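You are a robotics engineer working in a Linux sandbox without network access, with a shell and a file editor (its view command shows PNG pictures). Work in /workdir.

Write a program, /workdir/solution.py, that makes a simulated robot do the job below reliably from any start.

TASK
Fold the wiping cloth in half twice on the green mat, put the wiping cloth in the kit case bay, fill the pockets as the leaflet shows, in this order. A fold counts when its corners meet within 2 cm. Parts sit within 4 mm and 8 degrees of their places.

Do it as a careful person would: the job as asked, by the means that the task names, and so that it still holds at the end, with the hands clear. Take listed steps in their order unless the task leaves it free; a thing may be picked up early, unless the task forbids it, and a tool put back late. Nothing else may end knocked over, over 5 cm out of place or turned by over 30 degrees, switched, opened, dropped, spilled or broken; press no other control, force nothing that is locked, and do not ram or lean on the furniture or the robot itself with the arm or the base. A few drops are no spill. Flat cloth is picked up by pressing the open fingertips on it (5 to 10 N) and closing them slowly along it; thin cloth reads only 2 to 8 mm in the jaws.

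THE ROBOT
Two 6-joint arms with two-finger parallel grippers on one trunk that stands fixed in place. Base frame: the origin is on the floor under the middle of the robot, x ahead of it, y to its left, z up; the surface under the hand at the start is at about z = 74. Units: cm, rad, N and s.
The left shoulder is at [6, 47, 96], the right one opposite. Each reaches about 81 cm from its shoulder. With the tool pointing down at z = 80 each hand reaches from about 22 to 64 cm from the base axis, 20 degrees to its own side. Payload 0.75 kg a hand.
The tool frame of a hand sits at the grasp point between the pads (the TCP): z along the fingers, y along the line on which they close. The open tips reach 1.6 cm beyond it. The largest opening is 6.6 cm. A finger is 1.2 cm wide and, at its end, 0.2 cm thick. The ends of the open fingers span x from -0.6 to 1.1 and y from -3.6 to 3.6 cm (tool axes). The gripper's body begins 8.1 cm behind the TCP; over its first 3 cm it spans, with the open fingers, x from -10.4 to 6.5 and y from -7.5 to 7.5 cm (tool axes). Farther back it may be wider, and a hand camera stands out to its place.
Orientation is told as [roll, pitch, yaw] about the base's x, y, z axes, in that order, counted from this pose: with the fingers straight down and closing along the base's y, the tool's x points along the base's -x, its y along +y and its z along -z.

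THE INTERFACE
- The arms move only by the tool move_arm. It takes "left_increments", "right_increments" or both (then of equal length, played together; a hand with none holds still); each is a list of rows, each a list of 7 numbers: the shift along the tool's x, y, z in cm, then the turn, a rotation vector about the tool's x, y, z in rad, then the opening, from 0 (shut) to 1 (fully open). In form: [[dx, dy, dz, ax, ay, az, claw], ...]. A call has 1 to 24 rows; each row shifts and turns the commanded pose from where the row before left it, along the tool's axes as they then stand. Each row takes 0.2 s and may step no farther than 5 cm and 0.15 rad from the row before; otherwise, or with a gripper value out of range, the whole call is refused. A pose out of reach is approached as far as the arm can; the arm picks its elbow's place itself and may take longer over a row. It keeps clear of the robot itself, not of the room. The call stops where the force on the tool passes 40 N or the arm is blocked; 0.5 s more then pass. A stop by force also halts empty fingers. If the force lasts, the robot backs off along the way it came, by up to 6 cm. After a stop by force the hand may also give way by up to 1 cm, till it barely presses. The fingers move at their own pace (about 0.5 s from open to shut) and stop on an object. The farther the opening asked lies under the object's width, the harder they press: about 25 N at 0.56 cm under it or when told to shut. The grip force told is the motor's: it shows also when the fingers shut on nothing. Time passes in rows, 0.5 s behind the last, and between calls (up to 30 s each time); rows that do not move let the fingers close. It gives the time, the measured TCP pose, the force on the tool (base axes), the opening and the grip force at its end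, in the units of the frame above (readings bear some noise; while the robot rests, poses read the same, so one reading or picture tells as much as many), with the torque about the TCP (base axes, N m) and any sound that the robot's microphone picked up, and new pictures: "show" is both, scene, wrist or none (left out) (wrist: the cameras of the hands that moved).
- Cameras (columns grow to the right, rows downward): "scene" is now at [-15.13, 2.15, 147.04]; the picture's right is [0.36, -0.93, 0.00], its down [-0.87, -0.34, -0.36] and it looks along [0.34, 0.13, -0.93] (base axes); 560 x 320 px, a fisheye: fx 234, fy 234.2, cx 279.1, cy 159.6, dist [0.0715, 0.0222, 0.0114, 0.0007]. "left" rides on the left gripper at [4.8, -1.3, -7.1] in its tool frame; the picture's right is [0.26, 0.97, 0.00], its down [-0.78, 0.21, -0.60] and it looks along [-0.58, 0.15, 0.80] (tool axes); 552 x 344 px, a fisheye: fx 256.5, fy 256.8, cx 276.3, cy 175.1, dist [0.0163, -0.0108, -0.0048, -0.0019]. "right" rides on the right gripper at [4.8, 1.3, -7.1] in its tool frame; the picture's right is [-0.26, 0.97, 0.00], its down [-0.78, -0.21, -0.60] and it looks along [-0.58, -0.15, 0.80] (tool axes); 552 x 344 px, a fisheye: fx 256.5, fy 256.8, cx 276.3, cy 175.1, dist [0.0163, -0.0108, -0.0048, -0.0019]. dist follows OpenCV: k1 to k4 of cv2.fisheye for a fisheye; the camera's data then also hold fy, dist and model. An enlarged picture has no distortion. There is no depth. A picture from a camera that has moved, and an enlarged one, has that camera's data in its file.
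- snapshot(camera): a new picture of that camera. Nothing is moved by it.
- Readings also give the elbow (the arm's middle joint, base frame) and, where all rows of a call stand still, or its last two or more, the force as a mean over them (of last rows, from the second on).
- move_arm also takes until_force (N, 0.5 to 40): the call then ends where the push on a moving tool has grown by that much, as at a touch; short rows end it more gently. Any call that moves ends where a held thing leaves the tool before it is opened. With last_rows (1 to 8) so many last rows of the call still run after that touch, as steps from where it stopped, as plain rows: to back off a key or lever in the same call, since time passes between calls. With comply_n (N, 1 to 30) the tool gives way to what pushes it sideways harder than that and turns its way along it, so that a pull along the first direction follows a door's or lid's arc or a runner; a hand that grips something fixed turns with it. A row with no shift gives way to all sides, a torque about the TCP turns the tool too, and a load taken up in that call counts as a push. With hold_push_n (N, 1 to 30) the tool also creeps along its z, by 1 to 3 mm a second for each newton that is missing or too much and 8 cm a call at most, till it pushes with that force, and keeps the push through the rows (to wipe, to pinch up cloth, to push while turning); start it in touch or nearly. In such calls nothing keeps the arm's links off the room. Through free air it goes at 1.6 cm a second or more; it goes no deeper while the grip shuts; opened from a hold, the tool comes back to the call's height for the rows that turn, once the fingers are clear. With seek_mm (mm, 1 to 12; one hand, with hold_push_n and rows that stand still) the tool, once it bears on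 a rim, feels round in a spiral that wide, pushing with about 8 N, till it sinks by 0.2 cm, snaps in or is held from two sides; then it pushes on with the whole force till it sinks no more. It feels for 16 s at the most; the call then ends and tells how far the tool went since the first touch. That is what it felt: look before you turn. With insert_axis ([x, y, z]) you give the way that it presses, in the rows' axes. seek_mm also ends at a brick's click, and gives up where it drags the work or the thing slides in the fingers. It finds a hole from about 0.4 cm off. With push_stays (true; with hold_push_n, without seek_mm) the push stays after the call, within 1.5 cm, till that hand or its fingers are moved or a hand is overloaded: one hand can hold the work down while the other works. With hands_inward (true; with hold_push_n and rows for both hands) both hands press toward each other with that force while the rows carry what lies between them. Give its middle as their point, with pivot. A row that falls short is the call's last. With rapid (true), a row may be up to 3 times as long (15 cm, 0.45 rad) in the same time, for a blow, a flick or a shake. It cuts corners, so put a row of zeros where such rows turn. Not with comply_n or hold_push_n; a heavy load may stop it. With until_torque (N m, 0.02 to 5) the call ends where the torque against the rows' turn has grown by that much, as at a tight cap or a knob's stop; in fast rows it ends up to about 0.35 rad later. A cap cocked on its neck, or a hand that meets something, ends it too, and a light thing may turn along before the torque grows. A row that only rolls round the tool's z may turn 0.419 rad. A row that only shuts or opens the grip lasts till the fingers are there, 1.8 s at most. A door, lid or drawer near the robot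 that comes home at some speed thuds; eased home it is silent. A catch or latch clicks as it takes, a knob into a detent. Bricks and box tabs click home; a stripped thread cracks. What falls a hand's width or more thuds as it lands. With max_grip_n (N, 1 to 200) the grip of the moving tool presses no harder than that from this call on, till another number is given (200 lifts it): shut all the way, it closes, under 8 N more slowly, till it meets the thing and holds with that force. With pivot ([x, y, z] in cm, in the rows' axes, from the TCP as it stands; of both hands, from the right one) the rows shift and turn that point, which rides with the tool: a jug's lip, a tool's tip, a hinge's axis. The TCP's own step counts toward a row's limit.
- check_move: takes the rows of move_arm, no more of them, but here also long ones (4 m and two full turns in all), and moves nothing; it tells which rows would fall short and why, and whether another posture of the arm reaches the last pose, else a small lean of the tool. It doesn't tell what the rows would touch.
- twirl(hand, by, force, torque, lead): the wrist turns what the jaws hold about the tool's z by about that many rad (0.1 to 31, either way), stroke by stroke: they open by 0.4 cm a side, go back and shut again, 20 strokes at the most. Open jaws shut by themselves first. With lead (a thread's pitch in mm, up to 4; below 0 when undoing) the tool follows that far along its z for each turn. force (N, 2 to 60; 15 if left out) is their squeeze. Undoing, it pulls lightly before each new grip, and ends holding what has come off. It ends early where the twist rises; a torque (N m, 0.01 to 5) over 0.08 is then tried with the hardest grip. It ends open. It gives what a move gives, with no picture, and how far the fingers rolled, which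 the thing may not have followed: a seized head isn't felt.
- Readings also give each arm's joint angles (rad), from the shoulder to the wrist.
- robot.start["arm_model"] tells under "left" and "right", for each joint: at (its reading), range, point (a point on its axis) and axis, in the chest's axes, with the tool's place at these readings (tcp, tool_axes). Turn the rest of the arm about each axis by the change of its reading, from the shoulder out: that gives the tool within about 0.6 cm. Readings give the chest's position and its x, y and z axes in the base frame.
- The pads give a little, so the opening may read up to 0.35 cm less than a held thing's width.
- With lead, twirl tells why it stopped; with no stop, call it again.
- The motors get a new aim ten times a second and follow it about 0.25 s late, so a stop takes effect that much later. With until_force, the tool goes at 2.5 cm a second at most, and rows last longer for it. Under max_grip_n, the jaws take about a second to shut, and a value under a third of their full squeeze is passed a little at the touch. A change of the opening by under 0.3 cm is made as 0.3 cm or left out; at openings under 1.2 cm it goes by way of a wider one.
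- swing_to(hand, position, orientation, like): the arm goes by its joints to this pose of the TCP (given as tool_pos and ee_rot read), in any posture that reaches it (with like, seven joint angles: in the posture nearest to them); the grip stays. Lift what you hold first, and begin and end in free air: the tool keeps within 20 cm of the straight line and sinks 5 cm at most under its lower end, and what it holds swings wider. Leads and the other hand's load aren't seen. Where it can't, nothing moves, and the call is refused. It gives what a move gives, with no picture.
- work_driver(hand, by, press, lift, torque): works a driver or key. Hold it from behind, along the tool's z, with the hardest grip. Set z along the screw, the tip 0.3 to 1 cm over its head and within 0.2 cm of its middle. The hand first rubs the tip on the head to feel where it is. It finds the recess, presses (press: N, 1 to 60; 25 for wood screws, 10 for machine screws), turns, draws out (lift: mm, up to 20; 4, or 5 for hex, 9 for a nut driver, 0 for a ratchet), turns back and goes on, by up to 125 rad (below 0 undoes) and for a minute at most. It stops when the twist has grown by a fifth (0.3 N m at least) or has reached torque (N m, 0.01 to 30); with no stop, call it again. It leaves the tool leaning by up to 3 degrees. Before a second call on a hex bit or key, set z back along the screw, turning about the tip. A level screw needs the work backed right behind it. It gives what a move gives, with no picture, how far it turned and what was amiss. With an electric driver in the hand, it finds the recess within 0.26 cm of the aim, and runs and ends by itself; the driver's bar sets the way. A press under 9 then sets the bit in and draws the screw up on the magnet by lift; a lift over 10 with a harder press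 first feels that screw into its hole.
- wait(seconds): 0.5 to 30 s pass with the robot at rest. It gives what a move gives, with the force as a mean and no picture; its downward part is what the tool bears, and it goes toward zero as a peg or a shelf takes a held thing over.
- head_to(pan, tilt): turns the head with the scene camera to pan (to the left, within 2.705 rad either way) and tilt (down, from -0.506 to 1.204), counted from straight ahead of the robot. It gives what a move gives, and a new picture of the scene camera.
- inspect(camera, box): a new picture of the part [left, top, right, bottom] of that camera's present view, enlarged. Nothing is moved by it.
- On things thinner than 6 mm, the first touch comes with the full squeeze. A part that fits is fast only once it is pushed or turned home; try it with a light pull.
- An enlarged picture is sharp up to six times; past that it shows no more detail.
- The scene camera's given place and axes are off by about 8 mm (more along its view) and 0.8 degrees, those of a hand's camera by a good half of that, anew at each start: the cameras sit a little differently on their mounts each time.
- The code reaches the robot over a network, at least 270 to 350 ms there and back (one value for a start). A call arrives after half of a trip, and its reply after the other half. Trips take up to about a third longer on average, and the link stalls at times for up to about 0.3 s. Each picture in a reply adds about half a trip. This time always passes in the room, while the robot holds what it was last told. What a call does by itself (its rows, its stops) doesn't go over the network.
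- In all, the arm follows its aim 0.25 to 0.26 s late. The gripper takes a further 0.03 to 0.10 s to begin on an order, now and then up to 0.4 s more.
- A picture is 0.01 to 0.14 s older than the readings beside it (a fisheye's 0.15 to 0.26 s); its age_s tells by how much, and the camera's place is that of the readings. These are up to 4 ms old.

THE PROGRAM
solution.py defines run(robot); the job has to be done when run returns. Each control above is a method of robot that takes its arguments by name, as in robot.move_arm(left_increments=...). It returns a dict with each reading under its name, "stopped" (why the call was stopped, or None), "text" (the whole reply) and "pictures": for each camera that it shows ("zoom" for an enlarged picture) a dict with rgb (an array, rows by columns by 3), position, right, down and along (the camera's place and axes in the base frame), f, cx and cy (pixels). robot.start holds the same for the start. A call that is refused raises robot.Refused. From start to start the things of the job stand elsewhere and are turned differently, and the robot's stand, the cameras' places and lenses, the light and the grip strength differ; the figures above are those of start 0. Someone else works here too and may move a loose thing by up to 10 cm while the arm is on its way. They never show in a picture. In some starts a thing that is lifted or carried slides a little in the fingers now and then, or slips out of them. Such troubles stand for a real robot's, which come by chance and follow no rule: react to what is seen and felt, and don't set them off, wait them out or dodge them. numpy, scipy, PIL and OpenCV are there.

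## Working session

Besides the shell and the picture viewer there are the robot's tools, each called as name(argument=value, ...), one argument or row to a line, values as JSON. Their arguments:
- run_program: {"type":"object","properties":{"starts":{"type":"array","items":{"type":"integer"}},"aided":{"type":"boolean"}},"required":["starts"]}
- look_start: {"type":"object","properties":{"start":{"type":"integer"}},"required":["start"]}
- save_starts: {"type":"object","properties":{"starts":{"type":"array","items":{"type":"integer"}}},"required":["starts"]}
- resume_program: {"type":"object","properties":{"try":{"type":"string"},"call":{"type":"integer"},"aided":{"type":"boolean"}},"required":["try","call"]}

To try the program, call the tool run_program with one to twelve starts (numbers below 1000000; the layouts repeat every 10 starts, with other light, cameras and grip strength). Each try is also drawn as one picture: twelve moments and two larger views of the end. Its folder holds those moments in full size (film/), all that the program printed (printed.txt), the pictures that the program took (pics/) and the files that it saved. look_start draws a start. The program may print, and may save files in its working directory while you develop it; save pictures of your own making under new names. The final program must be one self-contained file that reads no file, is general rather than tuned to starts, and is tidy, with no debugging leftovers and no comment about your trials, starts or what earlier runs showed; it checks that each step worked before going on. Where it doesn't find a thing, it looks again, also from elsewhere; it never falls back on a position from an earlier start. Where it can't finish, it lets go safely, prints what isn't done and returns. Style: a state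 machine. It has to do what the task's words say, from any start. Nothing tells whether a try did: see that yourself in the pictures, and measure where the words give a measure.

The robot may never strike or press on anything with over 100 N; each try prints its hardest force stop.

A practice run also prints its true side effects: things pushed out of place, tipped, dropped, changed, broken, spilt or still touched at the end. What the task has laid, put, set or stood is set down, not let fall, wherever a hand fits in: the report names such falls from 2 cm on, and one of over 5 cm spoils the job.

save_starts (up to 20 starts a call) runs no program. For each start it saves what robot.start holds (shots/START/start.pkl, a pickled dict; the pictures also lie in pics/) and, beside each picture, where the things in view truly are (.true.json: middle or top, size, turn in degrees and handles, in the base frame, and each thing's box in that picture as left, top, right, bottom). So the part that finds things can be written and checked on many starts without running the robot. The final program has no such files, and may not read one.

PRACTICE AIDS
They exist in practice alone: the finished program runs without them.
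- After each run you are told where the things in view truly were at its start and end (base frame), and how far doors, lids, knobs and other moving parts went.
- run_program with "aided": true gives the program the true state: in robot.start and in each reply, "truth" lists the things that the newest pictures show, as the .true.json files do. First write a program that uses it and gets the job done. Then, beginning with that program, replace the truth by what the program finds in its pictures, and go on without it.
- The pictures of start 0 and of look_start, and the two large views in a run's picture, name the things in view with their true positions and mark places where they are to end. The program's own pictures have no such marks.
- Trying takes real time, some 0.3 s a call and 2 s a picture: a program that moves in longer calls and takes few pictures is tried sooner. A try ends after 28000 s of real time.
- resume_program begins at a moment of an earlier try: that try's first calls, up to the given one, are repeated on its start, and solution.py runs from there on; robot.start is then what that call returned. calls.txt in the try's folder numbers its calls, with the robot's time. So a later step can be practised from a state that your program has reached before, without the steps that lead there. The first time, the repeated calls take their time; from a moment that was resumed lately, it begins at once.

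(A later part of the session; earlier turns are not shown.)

View /workdir/view/over0.png

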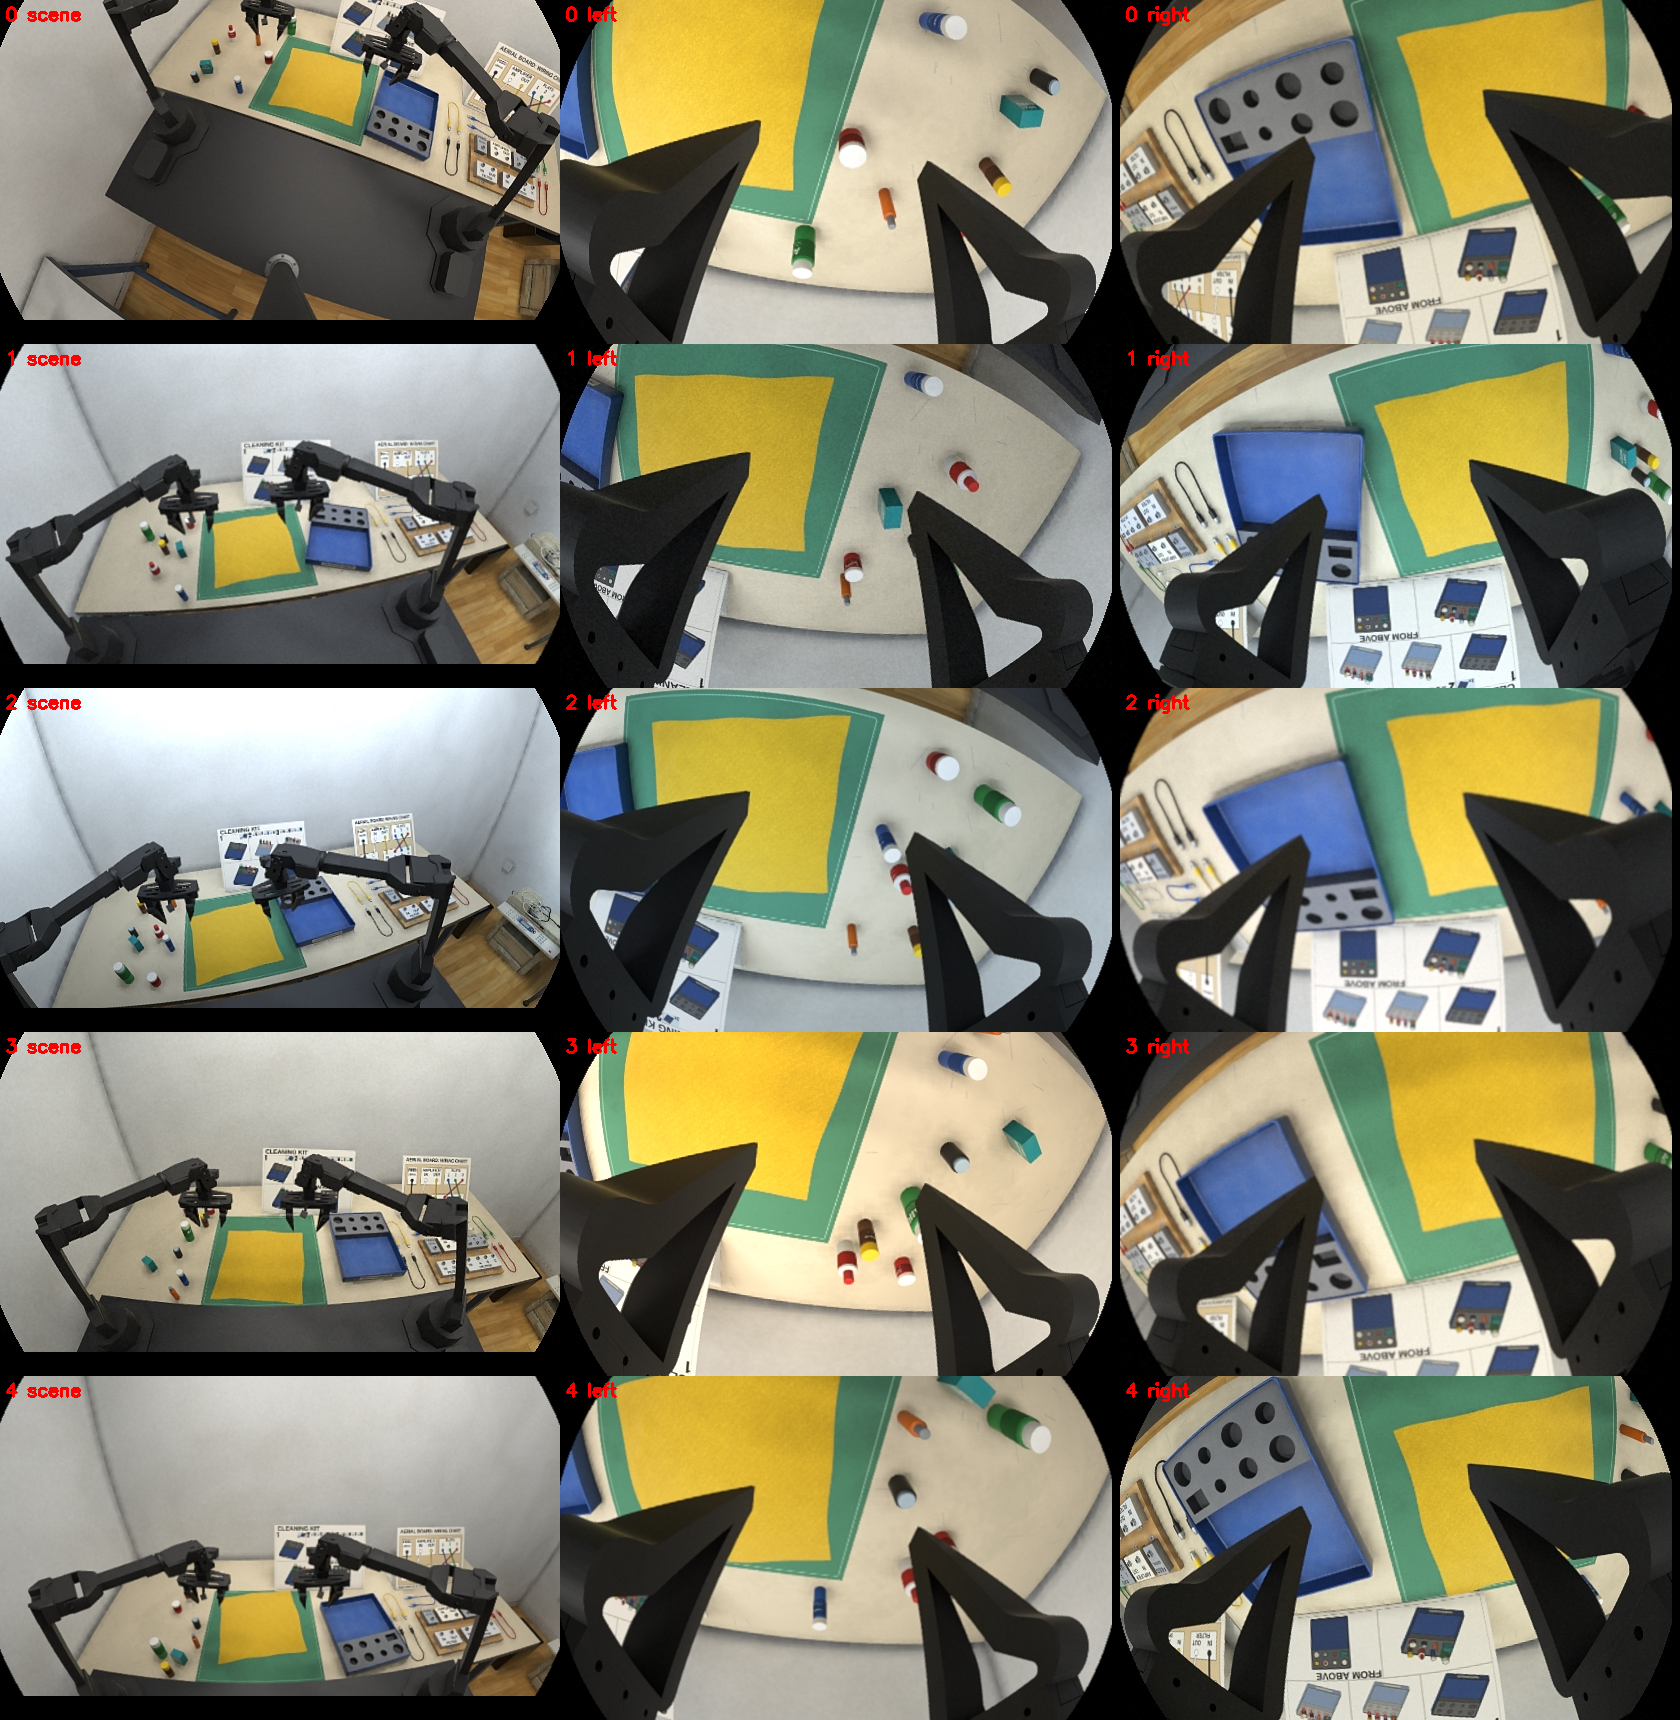

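View /workdir/view/over1.png

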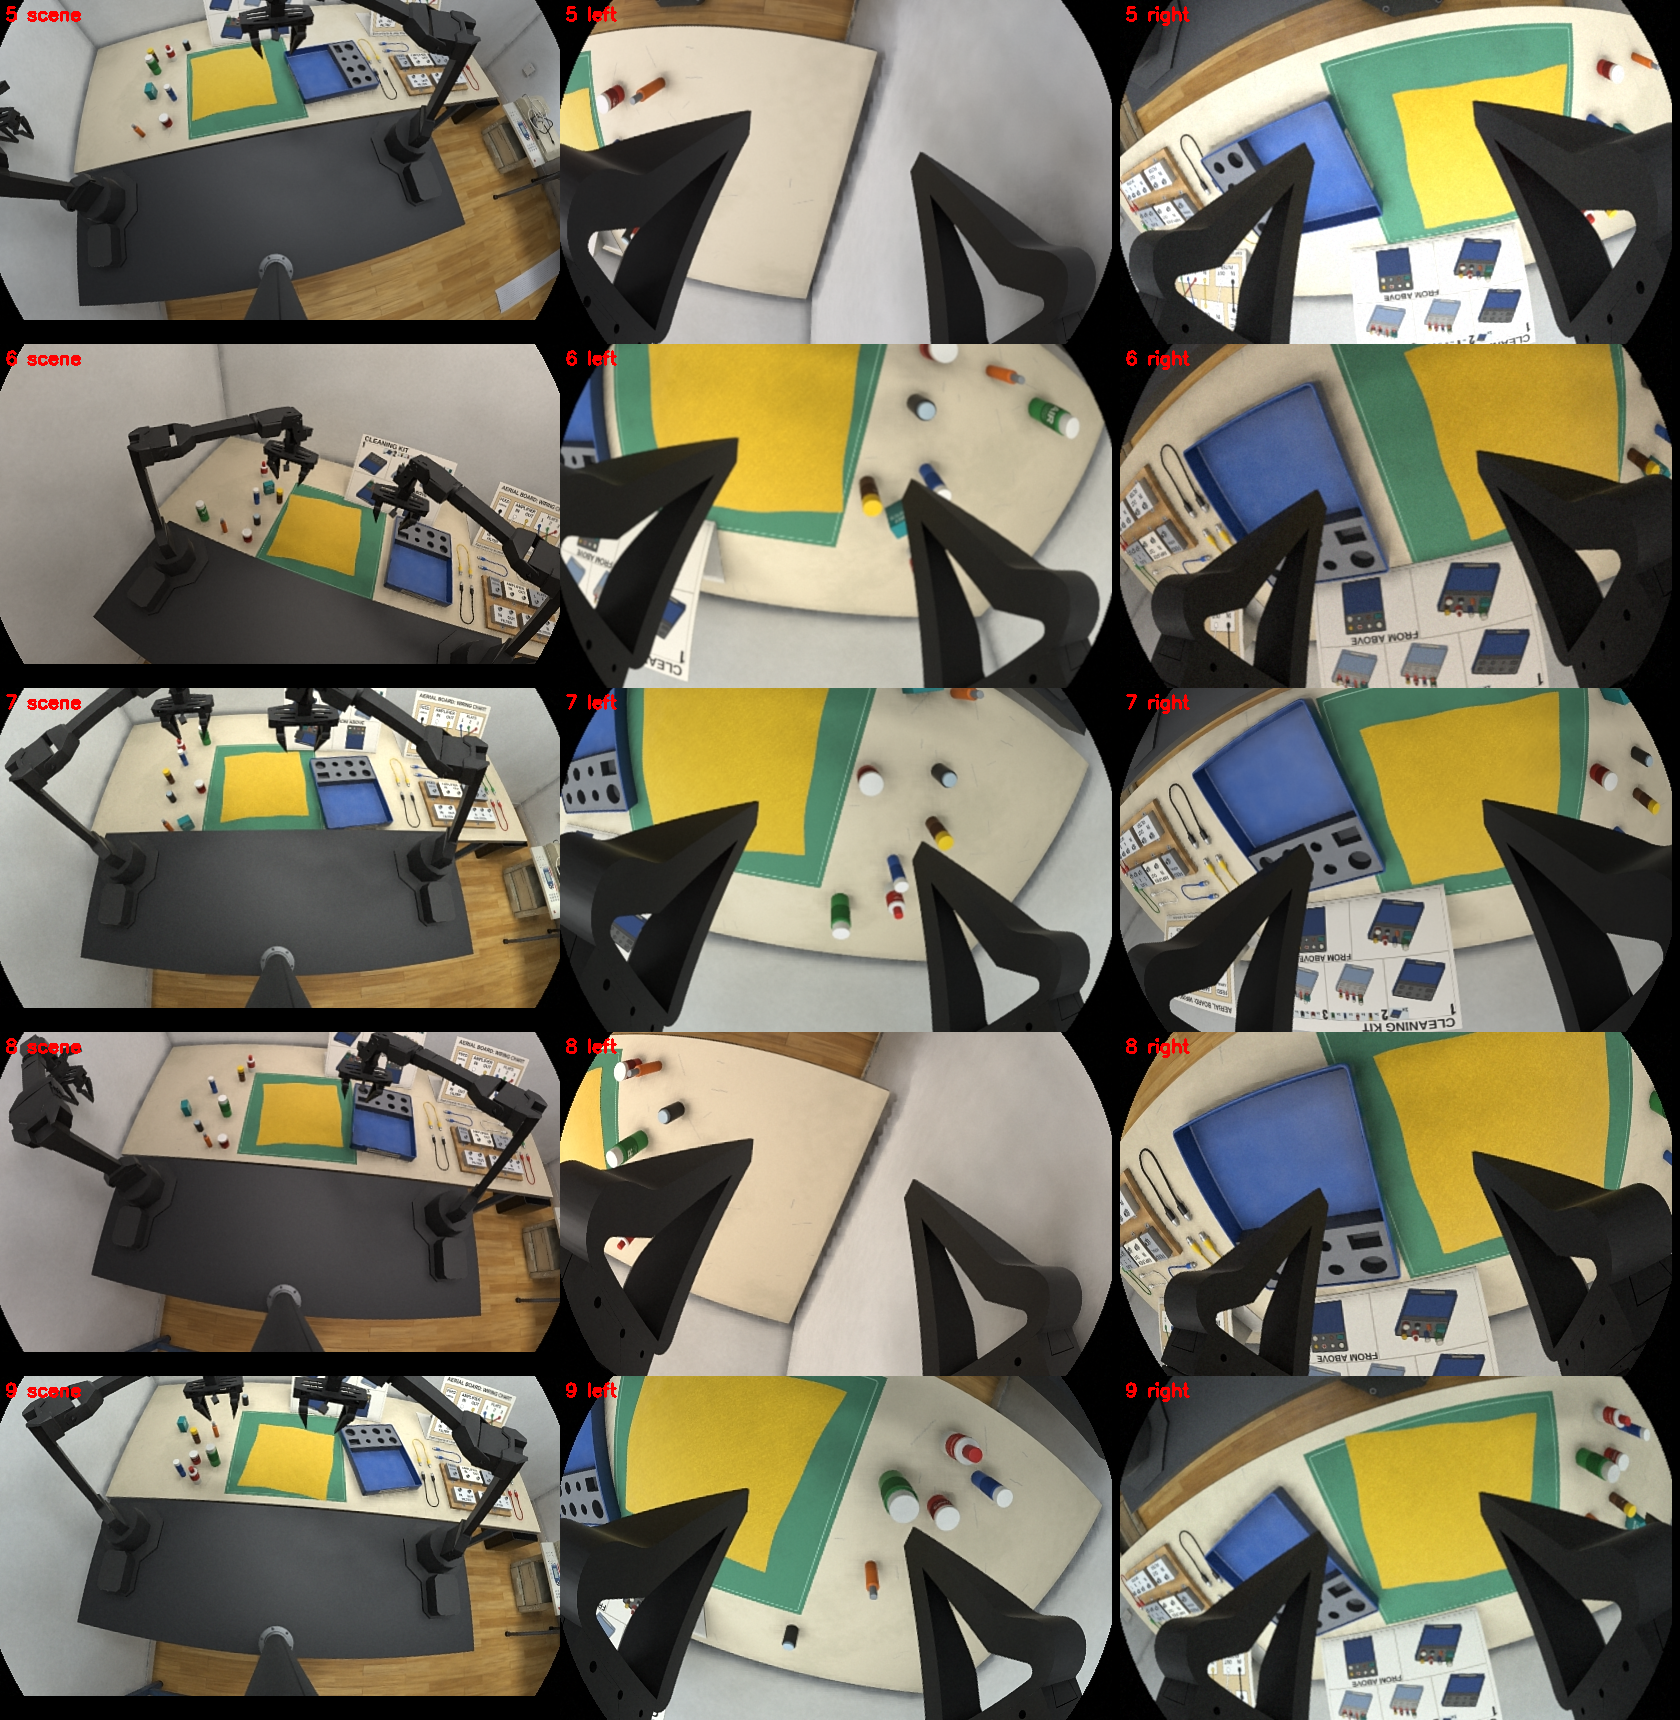

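```bash
cd /workdir; cat > solution.py <<'E'
import numpy as np, pickle, time
from scipy.spatial.transform import Rotation as Rot
R0=np.diag([-1.,1,-1])
def run(robot):
    st=robot.start
    print([k for k in dir(robot) if not k.startswith('_')])
    t=time.time()
    r=robot.swing_to(hand='right',position=[30,-45,108],orientation=[0,0,0]); print(r['text'],time.time()-t)
    r=robot.swing_to(hand='left',position=[30,50,108],orientation=[0,0,0]); print(r['text'],time.time()-t)
    r=robot.head_to(pan=0,tilt=0.75); print(r['text'],time.time()-t)
    cam=r['pictures']['scene']
    def proj(p):
        d=np.array(p)-cam['position']; x,y,z=d@cam['right'],d@cam['down'],d@cam['along']
        rr=np.hypot(x,y); th=np.arctan2(rr,z); k=cam['dist']; td=th*(1+k[0]*th**2+k[1]*th**4+k[2]*th**6+k[3]*th**8)
        return cam['cx']+cam['f']*td*x/rr, cam['cy']+cam['fy']*td*y/rr
    for p,w,h in (([74,-13,87],60,45),([46,-33,78],55,45),([48,38,78],80,60),([46,2,74],70,50)):
        u,v=proj(p)
        r=robot.inspect(camera='scene',box=[int(u-w),int(v-h),int(u+w),int(v+h)]); print(r['text'],time.time()-t)
        z=r['pictures']['zoom']; print({a:(b if a!='rgb' else b.shape) for a,b in z.items()})
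    print(r.get('truth'))
    r=robot.swing_to(hand='right',position=[40,-13,104],orientation=[0,0,0]); print(r['text'],time.time()-t)
    r=robot.snapshot(camera='right'); print(r['text'],time.time()-t)
    r=robot.inspect(camera='right',box=[200,200,400,343]); print(r['text'],time.time()-t)
    z=r['pictures']['zoom']; print({a:(b if a!='rgb' else b.shape) for a,b in z.items()})
E
```

```text
(no output)
```

run_program(
  starts=[0,1,5],
  aided=true,
)

```text
start 0: the program ran to its end; ended at 11 s after 10 calls; force stops 0; side effects: none; picture: runs/003_start0/film.png
truly, at the start (base frame, cm): wiping cloth middle [48.6, 9.9, 74.1], its own corners [[30.6, 25.4, 74.1], [33.3, -6.9, 74.1], [65.5, -4.9, 74.1], [62.9, 27.3, 74.1]], 100% lying open; green mat top [48.5, 10.0, 74.0], turned -90.0 degrees; kit case bay top [52.5, -25.7, 74.4], turned 86.0 degrees; kit case middle [46.6, -25.3, 76.0], turned 86.0 degrees; air duster can middle [72.6, 31.2, 78.8], turned -16.0 degrees; swab tube middle [32.3, 37.9, 78.2], turned -21.0 degrees; solvent bottle middle [58.7, 54.8, 78.2], turned -72.0 degrees; grease stick middle [49.1, 57.6, 77.7], turned 135.0 degrees; wipes box middle [37.7, 56.0, 76.9], turned -66.0 degrees; ferrule cleaner middle [59.5, 42.1, 78.0], turned 2.0 degrees; eye loupe middle [31.7, 58.3, 76.5], turned 137.0 degrees; dust cap pot middle [51.2, 33.6, 76.5], turned 147.0 degrees
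truly, at the end (base frame, cm): wiping cloth middle [48.6, 9.9, 74.1], its own corners [[30.6, 25.4, 74.1], [33.3, -6.9, 74.1], [65.5, -4.9, 74.1], [62.9, 27.3, 74.1]], 100% lying open; green mat top [48.5, 10.0, 74.0], turned -90.0 degrees; kit case bay top [52.5, -25.7, 74.4], turned 86.0 degrees; kit case middle [46.6, -25.3, 76.0], turned 86.0 degrees; air duster can middle [72.6, 31.2, 78.8], turned -16.0 degrees; swab tube middle [32.3, 37.9, 78.2], turned -21.0 degrees; solvent bottle middle [58.7, 54.8, 78.2], turned -72.0 degrees; grease stick middle [49.1, 57.6, 77.7], turned 135.0 degrees; wipes box middle [37.7, 56.0, 76.9], turned -66.0 degrees; ferrule cleaner middle [59.5, 42.1, 78.0], turned 2.0 degrees; eye loupe middle [31.7, 58.3, 76.5], turned 137.0 degrees; dust cap pot middle [51.2, 33.6, 76.5], turned 147.0 degrees; leaflet middle [77.6, -9.1, 87.3], turned -85.0 degrees; black coax plug middle [42.7, -46.6, 74.7], turned 86.0 degrees
ame': 'solvent bottle', 'centre': [58.7, 54.8, 78.2], 'size': [3.4, 3.4, 8.4], 'yaw': -72.0, 'tilt': 0, 'foot_top_z': [74.0, 82.4]}, {'name': 'grease stick', 'centre': [49.1, 57.6, 77.7], 'size': [2.8, 2.8, 7.4], 'yaw': 135.0, 'tilt': 0, 'foot_top_z': [74.0, 81.4]}, {'name': 'wipes box', 'centre': [37.7, 56.0, 76.9], 'size': [4.4, 2.8, 5.8], 'yaw': -66.0, 'tilt': 0, 'foot_top_z': [74.0, 79.8]}, {'name': 'ferrule cleaner', 'centre': [59.5, 42.1, 78.0], 'size': [2.0, 2.0, 8.0], 'yaw': 2.0, 'tilt': 0, 'foot_top_z': [74.0, 82.0]}, {'name': 'eye loupe', 'centre': [31.7, 58.3, 76.5], 'size': [2.9, 2.9, 5.1], 'yaw': 137.0, 'tilt': 0, 'foot_top_z': [74.0, 79.1]}, {'name': 'dust cap pot', 'centre': [51.2, 33.6, 76.5], 'size': [3.6, 3.6, 5.0], 'yaw': 147.0, 'tilt': 0, 'foot_top_z': [74.0, 79.0]}, {'name': 'black coax jumper',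 'centre': [34.1, -49.0, 74.3], 'corners': [[29.4, -50.5, 74.2], [40.5, -51.4, 74.7], [40.5, -46.6, 74.7], [29.6, -47.0, 74.2]], 'top_z': 74.7}, {'name': 'black coax plug', 'centre': [42.7, -46.6, 74.7], 'size': [1.4, 1.4, 4.4], 'yaw': 86.0, 'tilt': 90, 'foot_top_z': [74.0, 75.4]}, {'name': 'black coax plug', 'centre': [42.7, -51.4, 74.7], 'size': [1.4, 1.4, 4.4], 'yaw': 85.0, 'tilt': 90, 'foot_top_z': [74.0, 75.4]}, {'name': 'yellow coax jumper', 'centre': [58.9, -49.0, 74.3], 'corners': [[52.5, -51.4, 74.7], [63.8, -50.1, 74.2], [63.4, -46.9, 74.2], [52.5, -46.6, 74.7]], 'top_z': 74.7}]
t: 9.6
left_tool_pos: [30.25, 50.02, 107.44]
left_ee_rot: [-0.004, 0.019, -0.002]
left_force: [3.7, 0.3, 1.2]
left_torque: [0.04, -0.05, 0.04]
left_finger_gap: 6.6
left_grip_force: 0.0
left_joint angles: [-0.126, -0.365, 0.0, 1.894, 0.0, 1.632, -0.127]
left_elbow: [0.9, 46.41, 126.19]
right_tool_pos: [40.0, -13.24, 103.31]
right_ee_rot: [-0.016, 0.01, 0.0]
right_force: [-5.1, -5.6, -2.6]
right_torque: [0.06, -0.11, 0.03]
right_finger_gap: 6.6
right_grip_force: 0.1
right_joint angles: [0.784, 0.449, 0.0, 1.028, -0.003, 1.684, 0.782]
right_elbow: [19.0, -33.98, 120.42]
chest position: [0.01, -0.01, 96.02]
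chest axes: [[1.0, 0.0001, 0.0], [-0.0001, 1.0, 0.0], [0.0, 0.0, 1.0]]
head pan, tilt: [-0.002, 0.749] 18.851879835128784
taken 20.894394397735596
2.19 times; it has an f, cx and cy of its own 23.222734451293945
{'position': array([ 35.02, -11.8 , 110.39]), 'right': array([ 0.2561,  0.9665, -0.0184]), 'down': array([ 0.7819, -0.1959,  0.5919]), 'along': array([ 0.5685, -0.1659, -0.8058]), 'f': 562.4, 'cx': 202.0, 'cy': 11.2, 'age_s': 0.18, 'rgb': (552, 552, 3)}

start 1: the program ran to its end; ended at 11 s after 10 calls; force stops 0; side effects: none; picture: runs/003_start1/film.png
truly, at the start (base frame, cm): wiping cloth middle [48.6, -0.1, 74.1], its own corners [[30.6, 15.3, 74.1], [33.2, -16.9, 74.1], [65.5, -14.9, 74.1], [62.9, 17.3, 74.1]], 100% lying open; green mat top [48.5, 0.0, 74.0], turned -90.0 degrees; kit case bay top [41.4, -34.6, 74.4], turned -110.0 degrees; kit case middle [46.9, -36.6, 76.0], turned -110.0 degrees; air duster can middle [58.2, 45.7, 78.8], turned 67.0 degrees; swab tube middle [27.6, 26.1, 78.2], turned 11.0 degrees; solvent bottle middle [38.5, 38.1, 78.2], turned -166.0 degrees; grease stick middle [49.1, 36.4, 77.7], turned -159.0 degrees; wipes box middle [48.0, 29.0, 76.9], turned 17.0 degrees; ferrule cleaner middle [68.4, 27.1, 78.0], turned -70.0 degrees; eye loupe middle [55.3, 38.1, 76.5], turned -148.0 degrees; dust cap pot middle [63.0, 27.1, 76.5], turned -57.0 degrees
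truly, at the end (base frame, cm): wiping cloth middle [48.6, -0.1, 74.1], its own corners [[30.6, 15.3, 74.1], [33.2, -16.9, 74.1], [65.5, -14.9, 74.1], [62.9, 17.3, 74.1]], 100% lying open; green mat top [48.5, 0.0, 74.0], turned -90.0 degrees; kit case bay top [41.4, -34.6, 74.4], turned -110.0 degrees; kit case middle [46.9, -36.6, 76.0], turned -110.0 degrees; air duster can middle [58.2, 45.7, 78.8], turned 67.0 degrees; swab tube middle [27.6, 26.1, 78.2], turned 11.0 degrees; solvent bottle middle [38.5, 38.1, 78.2], turned -166.0 degrees; grease stick middle [49.1, 36.4, 77.7], turned -159.0 degrees; wipes box middle [48.0, 29.0, 76.9], turned 17.0 degrees; ferrule cleaner middle [68.4, 27.1, 78.0], turned -70.0 degrees; eye loupe middle [55.3, 38.1, 76.5], turned -148.0 degrees; dust cap pot middle [63.0, 27.1, 76.5], turned -57.0 degrees
 'foot_top_z': [74.0, 82.4]}, {'name': 'solvent bottle', 'centre': [38.5, 38.1, 78.2], 'size': [3.4, 3.4, 8.4], 'yaw': -166.0, 'tilt': 0, 'foot_top_z': [74.0, 82.4]}, {'name': 'grease stick', 'centre': [49.1, 36.4, 77.7], 'size': [2.8, 2.8, 7.4], 'yaw': -159.0, 'tilt': 0, 'foot_top_z': [74.0, 81.4]}, {'name': 'wipes box', 'centre': [48.0, 29.0, 76.9], 'size': [4.4, 2.8, 5.8], 'yaw': 17.0, 'tilt': 0, 'foot_top_z': [74.0, 79.8]}, {'name': 'ferrule cleaner', 'centre': [68.4, 27.1, 78.0], 'size': [2.0, 2.0, 8.0], 'yaw': -70.0, 'tilt': 0, 'foot_top_z': [74.0, 82.0]}, {'name': 'eye loupe', 'centre': [55.3, 38.1, 76.5], 'size': [2.9, 2.9, 5.1], 'yaw': -148.0, 'tilt': 0, 'foot_top_z': [74.0, 79.1]}, {'name': 'dust cap pot', 'centre': [63.0, 27.1, 76.5], 'size': [3.6, 3.6, 5.0], 'yaw': -57.0, 'tilt': 0, 'foot_top_z': [74.0, 79.0]}, {'name': 'black coax jumper', 'centre': [34.1, -59.0, 74.3], 'corners': [[29.4, -60.5, 74.2], [40.5, -61.4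, 74.7], [40.5, -56.6, 74.7], [29.6, -57.0, 74.2]], 'top_z': 74.7}, {'name': 'black coax plug', 'centre': [42.7, -56.6, 74.7], 'size': [1.4, 1.4, 4.4], 'yaw': 86.0, 'tilt': 90, 'foot_top_z': [74.0, 75.4]}, {'name': 'black coax plug', 'centre': [42.7, -61.4, 74.7], 'size': [1.4, 1.4, 4.4], 'yaw': 85.0, 'tilt': 90, 'foot_top_z': [74.0, 75.4]}, {'name': 'yellow coax plug', 'centre': [50.3, -56.6, 74.7], 'size': [1.4, 1.4, 4.4], 'yaw': -93.0, 'tilt': 90, 'foot_top_z': [74.0, 75.4]}]
t: 9.7
left_tool_pos: [30.23, 49.99, 107.43]
left_ee_rot: [-0.005, 0.017, 0.0]
left_force: [2.3, 0.3, 1.3]
left_torque: [0.02, -0.1, 0.0]
left_finger_gap: 6.59
left_grip_force: 0.1
left_joint angles: [-0.124, -0.367, 0.0, 1.895, 0.003, 1.632, -0.126]
left_elbow: [0.8, 46.4, 126.09]
right_tool_pos: [39.92, -13.22, 103.37]
right_ee_rot: [-0.01, 0.012, -0.002]
right_force: [-5.8, -5.5, -2.8]
right_torque: [0.07, -0.04, 0.02]
right_finger_gap: 6.59
right_grip_force: 0.1
right_joint angles: [0.782, 0.447, 0.0, 1.03, 0.002, 1.682, 0.782]
right_elbow: [19.01, -34.13, 120.51]
chest position: [0.0, 0.01, 96.0]
chest axes: [[1.0, 0.0001, 0.0], [-0.0001, 1.0, 0.0], [0.0, 0.0, 1.0]]
head pan, tilt: [0.002, 0.749] 18.728869438171387
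taken 20.896199703216553
2.19 times; it has an f, cx and cy of its own 22.925808906555176
{'position': array([ 35.18, -12.05, 110.41]), 'right': array([ 0.2568,  0.9664, -0.0137]), 'down': array([ 0.7831, -0.1997,  0.589 ]), 'along': array([ 0.5664, -0.1619, -0.808 ]), 'f': 562.4, 'cx': 202.0, 'cy': 11.2, 'age_s': 0.215, 'rgb': (552, 552, 3)}

start 5: the program ran to its end; ended at 10 s after 10 calls; force stops 0; side effects: none; picture: runs/003_start5/film.png
truly, at the start (base frame, cm): wiping cloth middle [51.0, 3.8, 74.1], its own corners [[34.1, 20.3, 74.1], [34.7, -12.0, 74.1], [67.0, -12.0, 74.1], [66.4, 20.3, 74.1]], 100% lying open; green mat top [48.5, 0.0, 74.0], turned -90.0 degrees; kit case bay top [45.5, -30.7, 74.4], turned -175.0 degrees; kit case middle [46.0, -36.5, 76.0], turned -175.0 degrees; air duster can middle [63.5, 35.6, 78.8], turned 47.0 degrees; swab tube middle [46.2, 27.2, 78.2], turned -122.0 degrees; solvent bottle middle [68.9, 28.1, 78.2], turned 156.0 degrees; grease stick middle [70.5, 36.7, 77.7], turned -84.0 degrees; wipes box middle [50.7, 36.4, 76.9], turned 174.0 degrees; ferrule cleaner middle [32.7, 40.3, 78.0], turned -67.0 degrees; eye loupe middle [73.7, 21.3, 76.5], turned -116.0 degrees; dust cap pot middle [35.1, 29.7, 76.5], turned 148.0 degrees
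truly, at the end (base frame, cm): wiping cloth middle [51.0, 3.8, 74.1], its own corners [[34.1, 20.3, 74.1], [34.7, -12.0, 74.1], [67.0, -12.0, 74.1], [66.4, 20.3, 74.1]], 100% lying open; green mat top [48.5, 0.0, 74.0], turned -90.0 degrees; kit case bay top [45.5, -30.7, 74.4], turned -175.0 degrees; kit case middle [46.0, -36.5, 76.0], turned -175.0 degrees; air duster can middle [63.5, 35.6, 78.8], turned 47.0 degrees; swab tube middle [46.2, 27.2, 78.2], turned -122.0 degrees; solvent bottle middle [68.9, 28.1, 78.2], turned 156.0 degrees; grease stick middle [70.5, 36.7, 77.7], turned -84.0 degrees; wipes box middle [50.7, 36.4, 76.9], turned 174.0 degrees; ferrule cleaner middle [32.7, 40.3, 78.0], turned -67.0 degrees; eye loupe middle [73.7, 21.3, 76.5], turned -116.0 degrees; dust cap pot middle [35.1, 29.7, 76.5], turned 148.0 degrees; leaflet middle [80.3, -11.2, 87.3], turned -92.0 degrees
 'tilt': 0, 'foot_top_z': [74.0, 78.0]}, {'name': 'air duster can', 'centre': [63.5, 35.6, 78.8], 'size': [4.0, 4.0, 9.6], 'yaw': 47.0, 'tilt': 0, 'foot_top_z': [74.0, 83.6]}, {'name': 'swab tube', 'centre': [46.2, 27.2, 78.2], 'size': [2.5, 2.5, 8.4], 'yaw': -122.0, 'tilt': 0, 'foot_top_z': [74.0, 82.4]}, {'name': 'solvent bottle', 'centre': [68.9, 28.1, 78.2], 'size': [3.4, 3.4, 8.4], 'yaw': 156.0, 'tilt': 0, 'foot_top_z': [74.0, 82.4]}, {'name': 'grease stick', 'centre': [70.5, 36.7, 77.7], 'size': [2.8, 2.8, 7.4], 'yaw': -84.0, 'tilt': 0, 'foot_top_z': [74.0, 81.4]}, {'name': 'wipes box', 'centre': [50.7, 36.4, 76.9], 'size': [4.4, 2.8, 5.8], 'yaw': 174.0, 'tilt': 0, 'foot_top_z': [74.0, 79.8]}, {'name': 'ferrule cleaner', 'centre': [32.7, 40.3, 78.0], 'size': [2.0, 2.0, 8.0], 'yaw': -67.0, 'tilt': 0, 'foot_top_z': [74.0, 82.0]}, {'name': 'eye loupe', 'centre': [73.7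, 21.3, 76.5], 'size': [2.9, 2.9, 5.1], 'yaw': -116.0, 'tilt': 0, 'foot_top_z': [74.0, 79.1]}, {'name': 'dust cap pot', 'centre': [35.1, 29.7, 76.5], 'size': [3.6, 3.6, 5.0], 'yaw': 148.0, 'tilt': 0, 'foot_top_z': [74.0, 79.0]}, {'name': 'black coax jumper', 'centre': [34.1, -59.0, 74.3], 'corners': [[29.4, -60.5, 74.2], [40.5, -61.4, 74.7], [40.5, -56.6, 74.7], [29.6, -57.0, 74.2]], 'top_z': 74.7}, {'name': 'black coax plug', 'centre': [42.7, -61.4, 74.7], 'size': [1.4, 1.4, 4.4], 'yaw': 85.0, 'tilt': 90, 'foot_top_z': [74.0, 75.4]}]
t: 9.3
left_tool_pos: [30.04, 50.02, 107.32]
left_ee_rot: [-0.003, 0.026, -0.002]
left_force: [0.7, 0.7, -0.7]
left_torque: [-0.01, 0.0, 0.0]
left_finger_gap: 6.59
left_grip_force: 0.0
left_joint angles: [-0.126, -0.367, 0.0, 1.901, 0.0, 1.637, -0.127]
left_elbow: [0.8, 46.39, 126.1]
right_tool_pos: [40.04, -13.27, 103.38]
right_ee_rot: [-0.011, 0.009, -0.002]
right_force: [-5.4, -5.1, -3.2]
right_torque: [0.07, -0.1, 0.01]
right_finger_gap: 6.59
right_grip_force: 0.0
right_joint angles: [0.782, 0.447, 0.0, 1.028, 0.0, 1.681, 0.782]
right_elbow: [19.01, -34.12, 120.48]
chest position: [0.02, 0.0, 95.99]
chest axes: [[1.0, 0.0001, 0.0], [-0.0001, 1.0, 0.0], [0.0, 0.0, 1.0]]
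head pan, tilt: [-0.002, 0.752] 18.79419755935669
taken 21.103209018707275
2.19 times; it has an f, cx and cy of its own 23.46695303916931
{'position': array([ 35.17, -11.77, 110.45]), 'right': array([ 0.2568,  0.9664, -0.0114]), 'down': array([ 0.7804, -0.2004,  0.5922]), 'along': array([ 0.57  , -0.1611, -0.8057]), 'f': 562.4, 'cx': 202.0, 'cy': 11.2, 'age_s': 0.223, 'rgb': (552, 552, 3)}
```

```bash
cd /workdir; ls runs/003_start0 runs/003_start0/*/; cat runs/003_start0/calls.txt; head -c 1500 runs/003_start0/printed.txt; grep -n "times;" -A1 runs/003_start0/printed.txt | cut -c1-400
```

```text
runs/003_start0:
calls.txt
film
film.png
pics
printed.txt
solution.py

runs/003_start0/film/:
00_0s.png
01_0s.png
02_5s.png
03_5s.png
04_5s.png
05_5s.png
06_11s.png
07_11s.png
08_11s.png
09_11s.png
10_11s.png
11_11s.png

runs/003_start0/pics/:
000_left.json
000_left.png
000_right.json
000_right.png
000_scene.json
000_scene.png
003_scene.json
003_scene.png
004_zoom.json
004_zoom.png
005_zoom.json
005_zoom.png
006_zoom.json
006_zoom.png
007_zoom.json
007_zoom.png
009_right.json
009_right.png
010_zoom.json
010_zoom.png
1 1.9 s swing_to
2 3.6 s swing_to
3 5.3 s head_to
4 5.8 s inspect
5 6.3 s inspect
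6 6.9 s inspect
7 7.4 s inspect
8 9.6 s swing_to
9 10.0 s snapshot
10 10.5 s inspect
['Refused', 'start']
t: 1.9
left_tool_pos: [39.73, 27.97, 99.8]
left_ee_rot: [0.003, 0.01, 0.0]
left_force: [-1.4, 0.8, 0.3]
left_torque: [0.0, -0.05, 0.01]
left_finger_gap: 6.6
left_grip_force: 0.0
left_joint angles: [0.513, 0.117, 0.0, 1.632, 0.002, 1.405, 0.511]
left_elbow: [14.19, 42.4, 125.11]
right_tool_pos: [30.31, -44.84, 107.57]
right_ee_rot: [-0.004, 0.015, -0.002]
right_force: [3.2, 0.5, 1.4]
right_torque: [0.03, -0.13, -0.04]
right_finger_gap: 6.6
right_grip_force: 0.0
right_joint angles: [0.091, -0.367, 0.0, 1.89, -0.002, 1.635, 0.093]
right_elbow: [0.8, -47.5, 126.12]
chest position: [0.01, -0.01, 96.02]
chest axes: [[1.0, -0.0001, 0.0], [0.0001, 1.0, 0.0], [0.0, 0.0, 1.0]]
head pan, tilt: [0.37, 1.201] 2.019700765609741
t: 3.6
left_tool_pos: [30.48, 49.91, 107.51]
left_ee_rot: [-0.002, 0.014, -0.002]
left_force: [3.9, 0.7, 1.0]
left_torque: [0.01, -0.14, 0.05]
left_finger_gap: 6.6
left_grip_force: 0.0
left_joint angles: [-0.119, -0.361, 0.0, 1.888, 0.0, 1.63, -0.122]
left_elbow: [1.0, 46.39, 126.21]
right_tool_pos: [30.28, -44.94, 107.55]
right_ee_rot: [-0.004, 0.017, -0.003]
right_force: [3.0, 0.3, 2.1]
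right_torque: [0.04, -0.05, 0.04]
right_finger_gap: 6.6
right_grip_force: 0.1
right_joint angles: [0.087, -0.368, 0.0, 1.892, -0.002, 1.635, 0.089]
right_elbow: [0.8, -47.5, 126.12]
chest position: [0.01, -0.01, 96.02]
chest axes: [[1.0, 0.0001, 0.0], [-0.0001, 1.0, 0.0], [0.0, 0.0, 1.0]]
head pan, tilt: [0.37, 1.201] 3.9998631477355957
t: 5.3
left_tool_pos: [362:4.42 times; it has an f, cx and cy of its own 9.227149963378906
63-{'position': array([-1.1640e+01, -1.0000e-02,  1.5049e+02]), 'right': array([-9.e-04, -1.e+00,  0.e+00]), 'down': array([-6.811e-01,  6.000e-04, -7.322e-01]), 'along': array([ 7.322e-01, -7.000e-04, -6.811e-01]), 'f': 1035.0, 'cx': 145.9, 'cy': 406.1, 'age_s': 0.22, 'rgb': (560, 560, 3)}
64:4.40 times; it has an f, cx and cy of its own 11.347949504852295
65-{'position': array([-1.1640e+01, -1.0000e-02,  1.5049e+02]), 'right': array([-9.e-04, -1.e+00,  0.e+00]), 'down': array([-6.811e-01,  6.000e-04, -7.322e-01]), 'along': array([ 7.322e-01, -7.000e-04, -6.811e-01]), 'f': 1028.5, 'cx': -114.5, 'cy': 113.4, 'age_s': 0.195, 'rgb': (560, 560, 3)}
66:2.87 times; it has an f, cx and cy of its own 13.698084115982056
67-{'position': array([-1.1640e+01, -1.0000e-02,  1.5049e+02]), 'right': array([-9.e-04, -1.e+00,  0.e+00]), 'down': array([-6.811e-01,  6.000e-04, -7.322e-01]), 'along': array([ 7.322e-01, -7.000e-04, -6.811e-01]), 'f': 670.5, 'cx': 594.8, 'cy': 176.4, 'age_s': 0.212, 'rgb': (560, 560, 3)}
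68:3.75 times; it has an f, cx and cy of its own 15.953855514526367
69-{'position': array([-1.1640e+01, -1.0000e-02,  1.5049e+02]), 'right': array([-9.e-04, -1.e+00,  0.e+00]), 'down': array([-6.811e-01,  6.000e-04, -7.322e-01]), 'along': array([ 7.322e-01, -7.000e-04, -6.811e-01]), 'f': 877.8, 'cx': 301.2, 'cy': 117.3, 'age_s': 0.206, 'rgb': (560, 560, 3)}
--
92:2.19 times; it has an f, cx and cy of its own 23.222734451293945
93-{'position': array([ 35.02, -11.8 , 110.39]), 'right': array([ 0.2561,  0.9665, -0.0184]), 'down': array([ 0.7819, -0.1959,  0.5919]), 'along': array([ 0.5685, -0.1659, -0.8058]), 'f': 562.4, 'cx': 202.0, 'cy': 11.2, 'age_s': 0.18, 'rgb': (552, 552, 3)}
```

View /workdir/runs/003_start0/film.png

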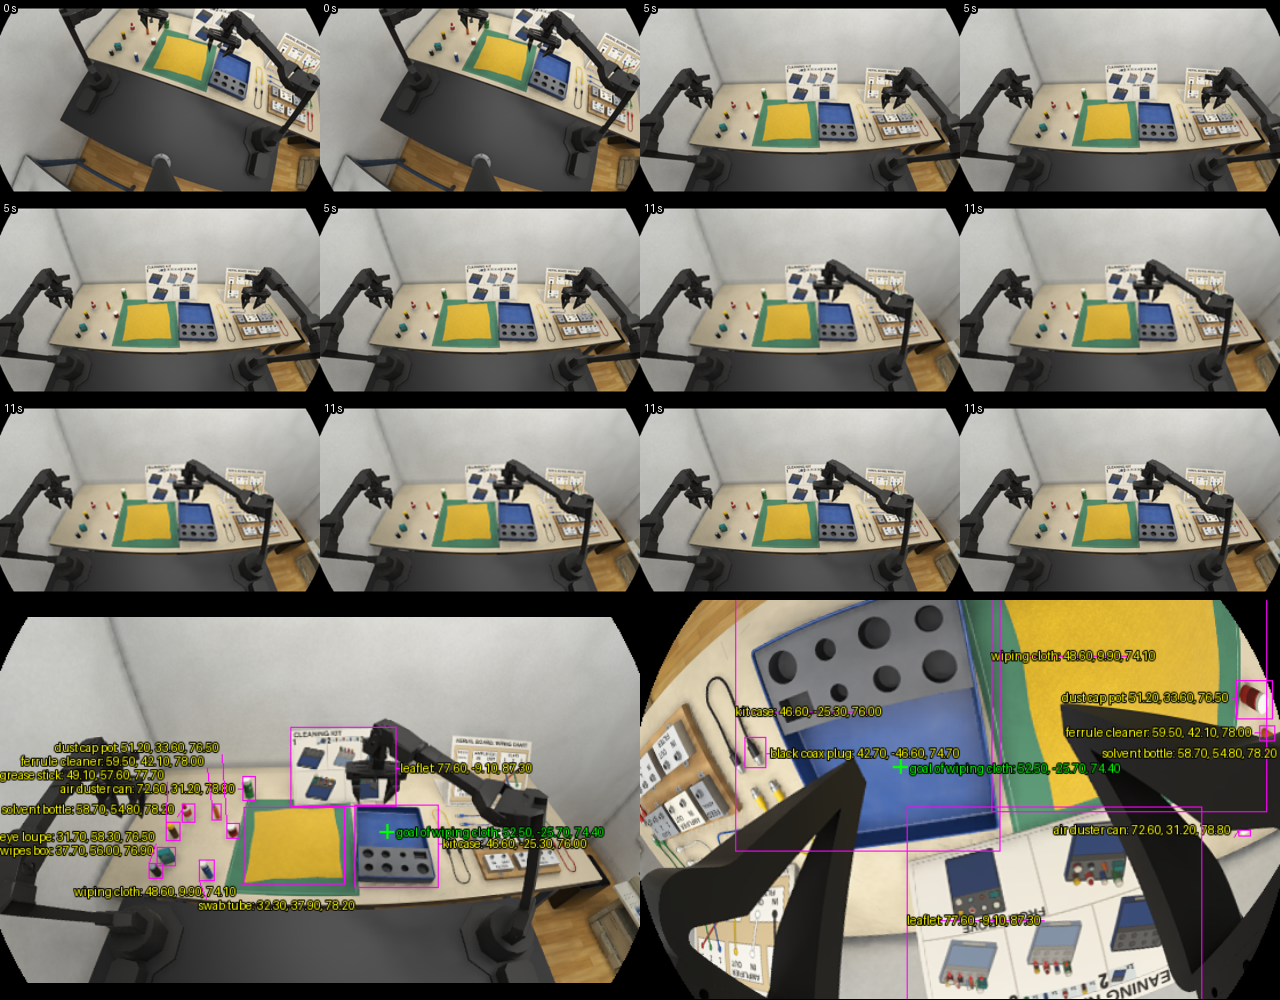

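```bash
cd /workdir; cat > dev/mont.py <<'E'
import sys, cv2, numpy as np, os
def mont(files,out,cols=3,size=560):
    ims=[]
    for f in files:
        im=cv2.imread(f); s=size/max(im.shape[:2]); im=cv2.resize(im,None,fx=s,fy=s,interpolation=cv2.INTER_AREA if s<1 else cv2.INTER_CUBIC)
        cv2.putText(im,'/'.join(f.split('/')[-3:]).replace('/pics',''),(4,16),0,0.5,(0,0,255),1,cv2.LINE_AA)
        ims.append(im)
    h=max(i.shape[0] for i in ims); w=max(i.shape[1] for i in ims)
    rows=(len(ims)+cols-1)//cols
    can=np.zeros((rows*h,cols*w,3),np.uint8)
    for k,i in enumerate(ims): can[k//cols*h:k//cols*h+i.shape[0],k%cols*w:k%cols*w+i.shape[1]]=i
    cv2.imwrite(out,can)
if __name__=='__main__':
    mont(sys.argv[4:],sys.argv[1],int(sys.argv[2]),int(sys.argv[3]))
E
python3 dev/mont.py view/a.png 3 560 runs/003_start{0,1,5}/pics/004_zoom.png runs/003_start{0,1,5}/pics/005_zoom.png runs/003_start{0,1,5}/pics/010_zoom.png
```

```text
(no output)
```

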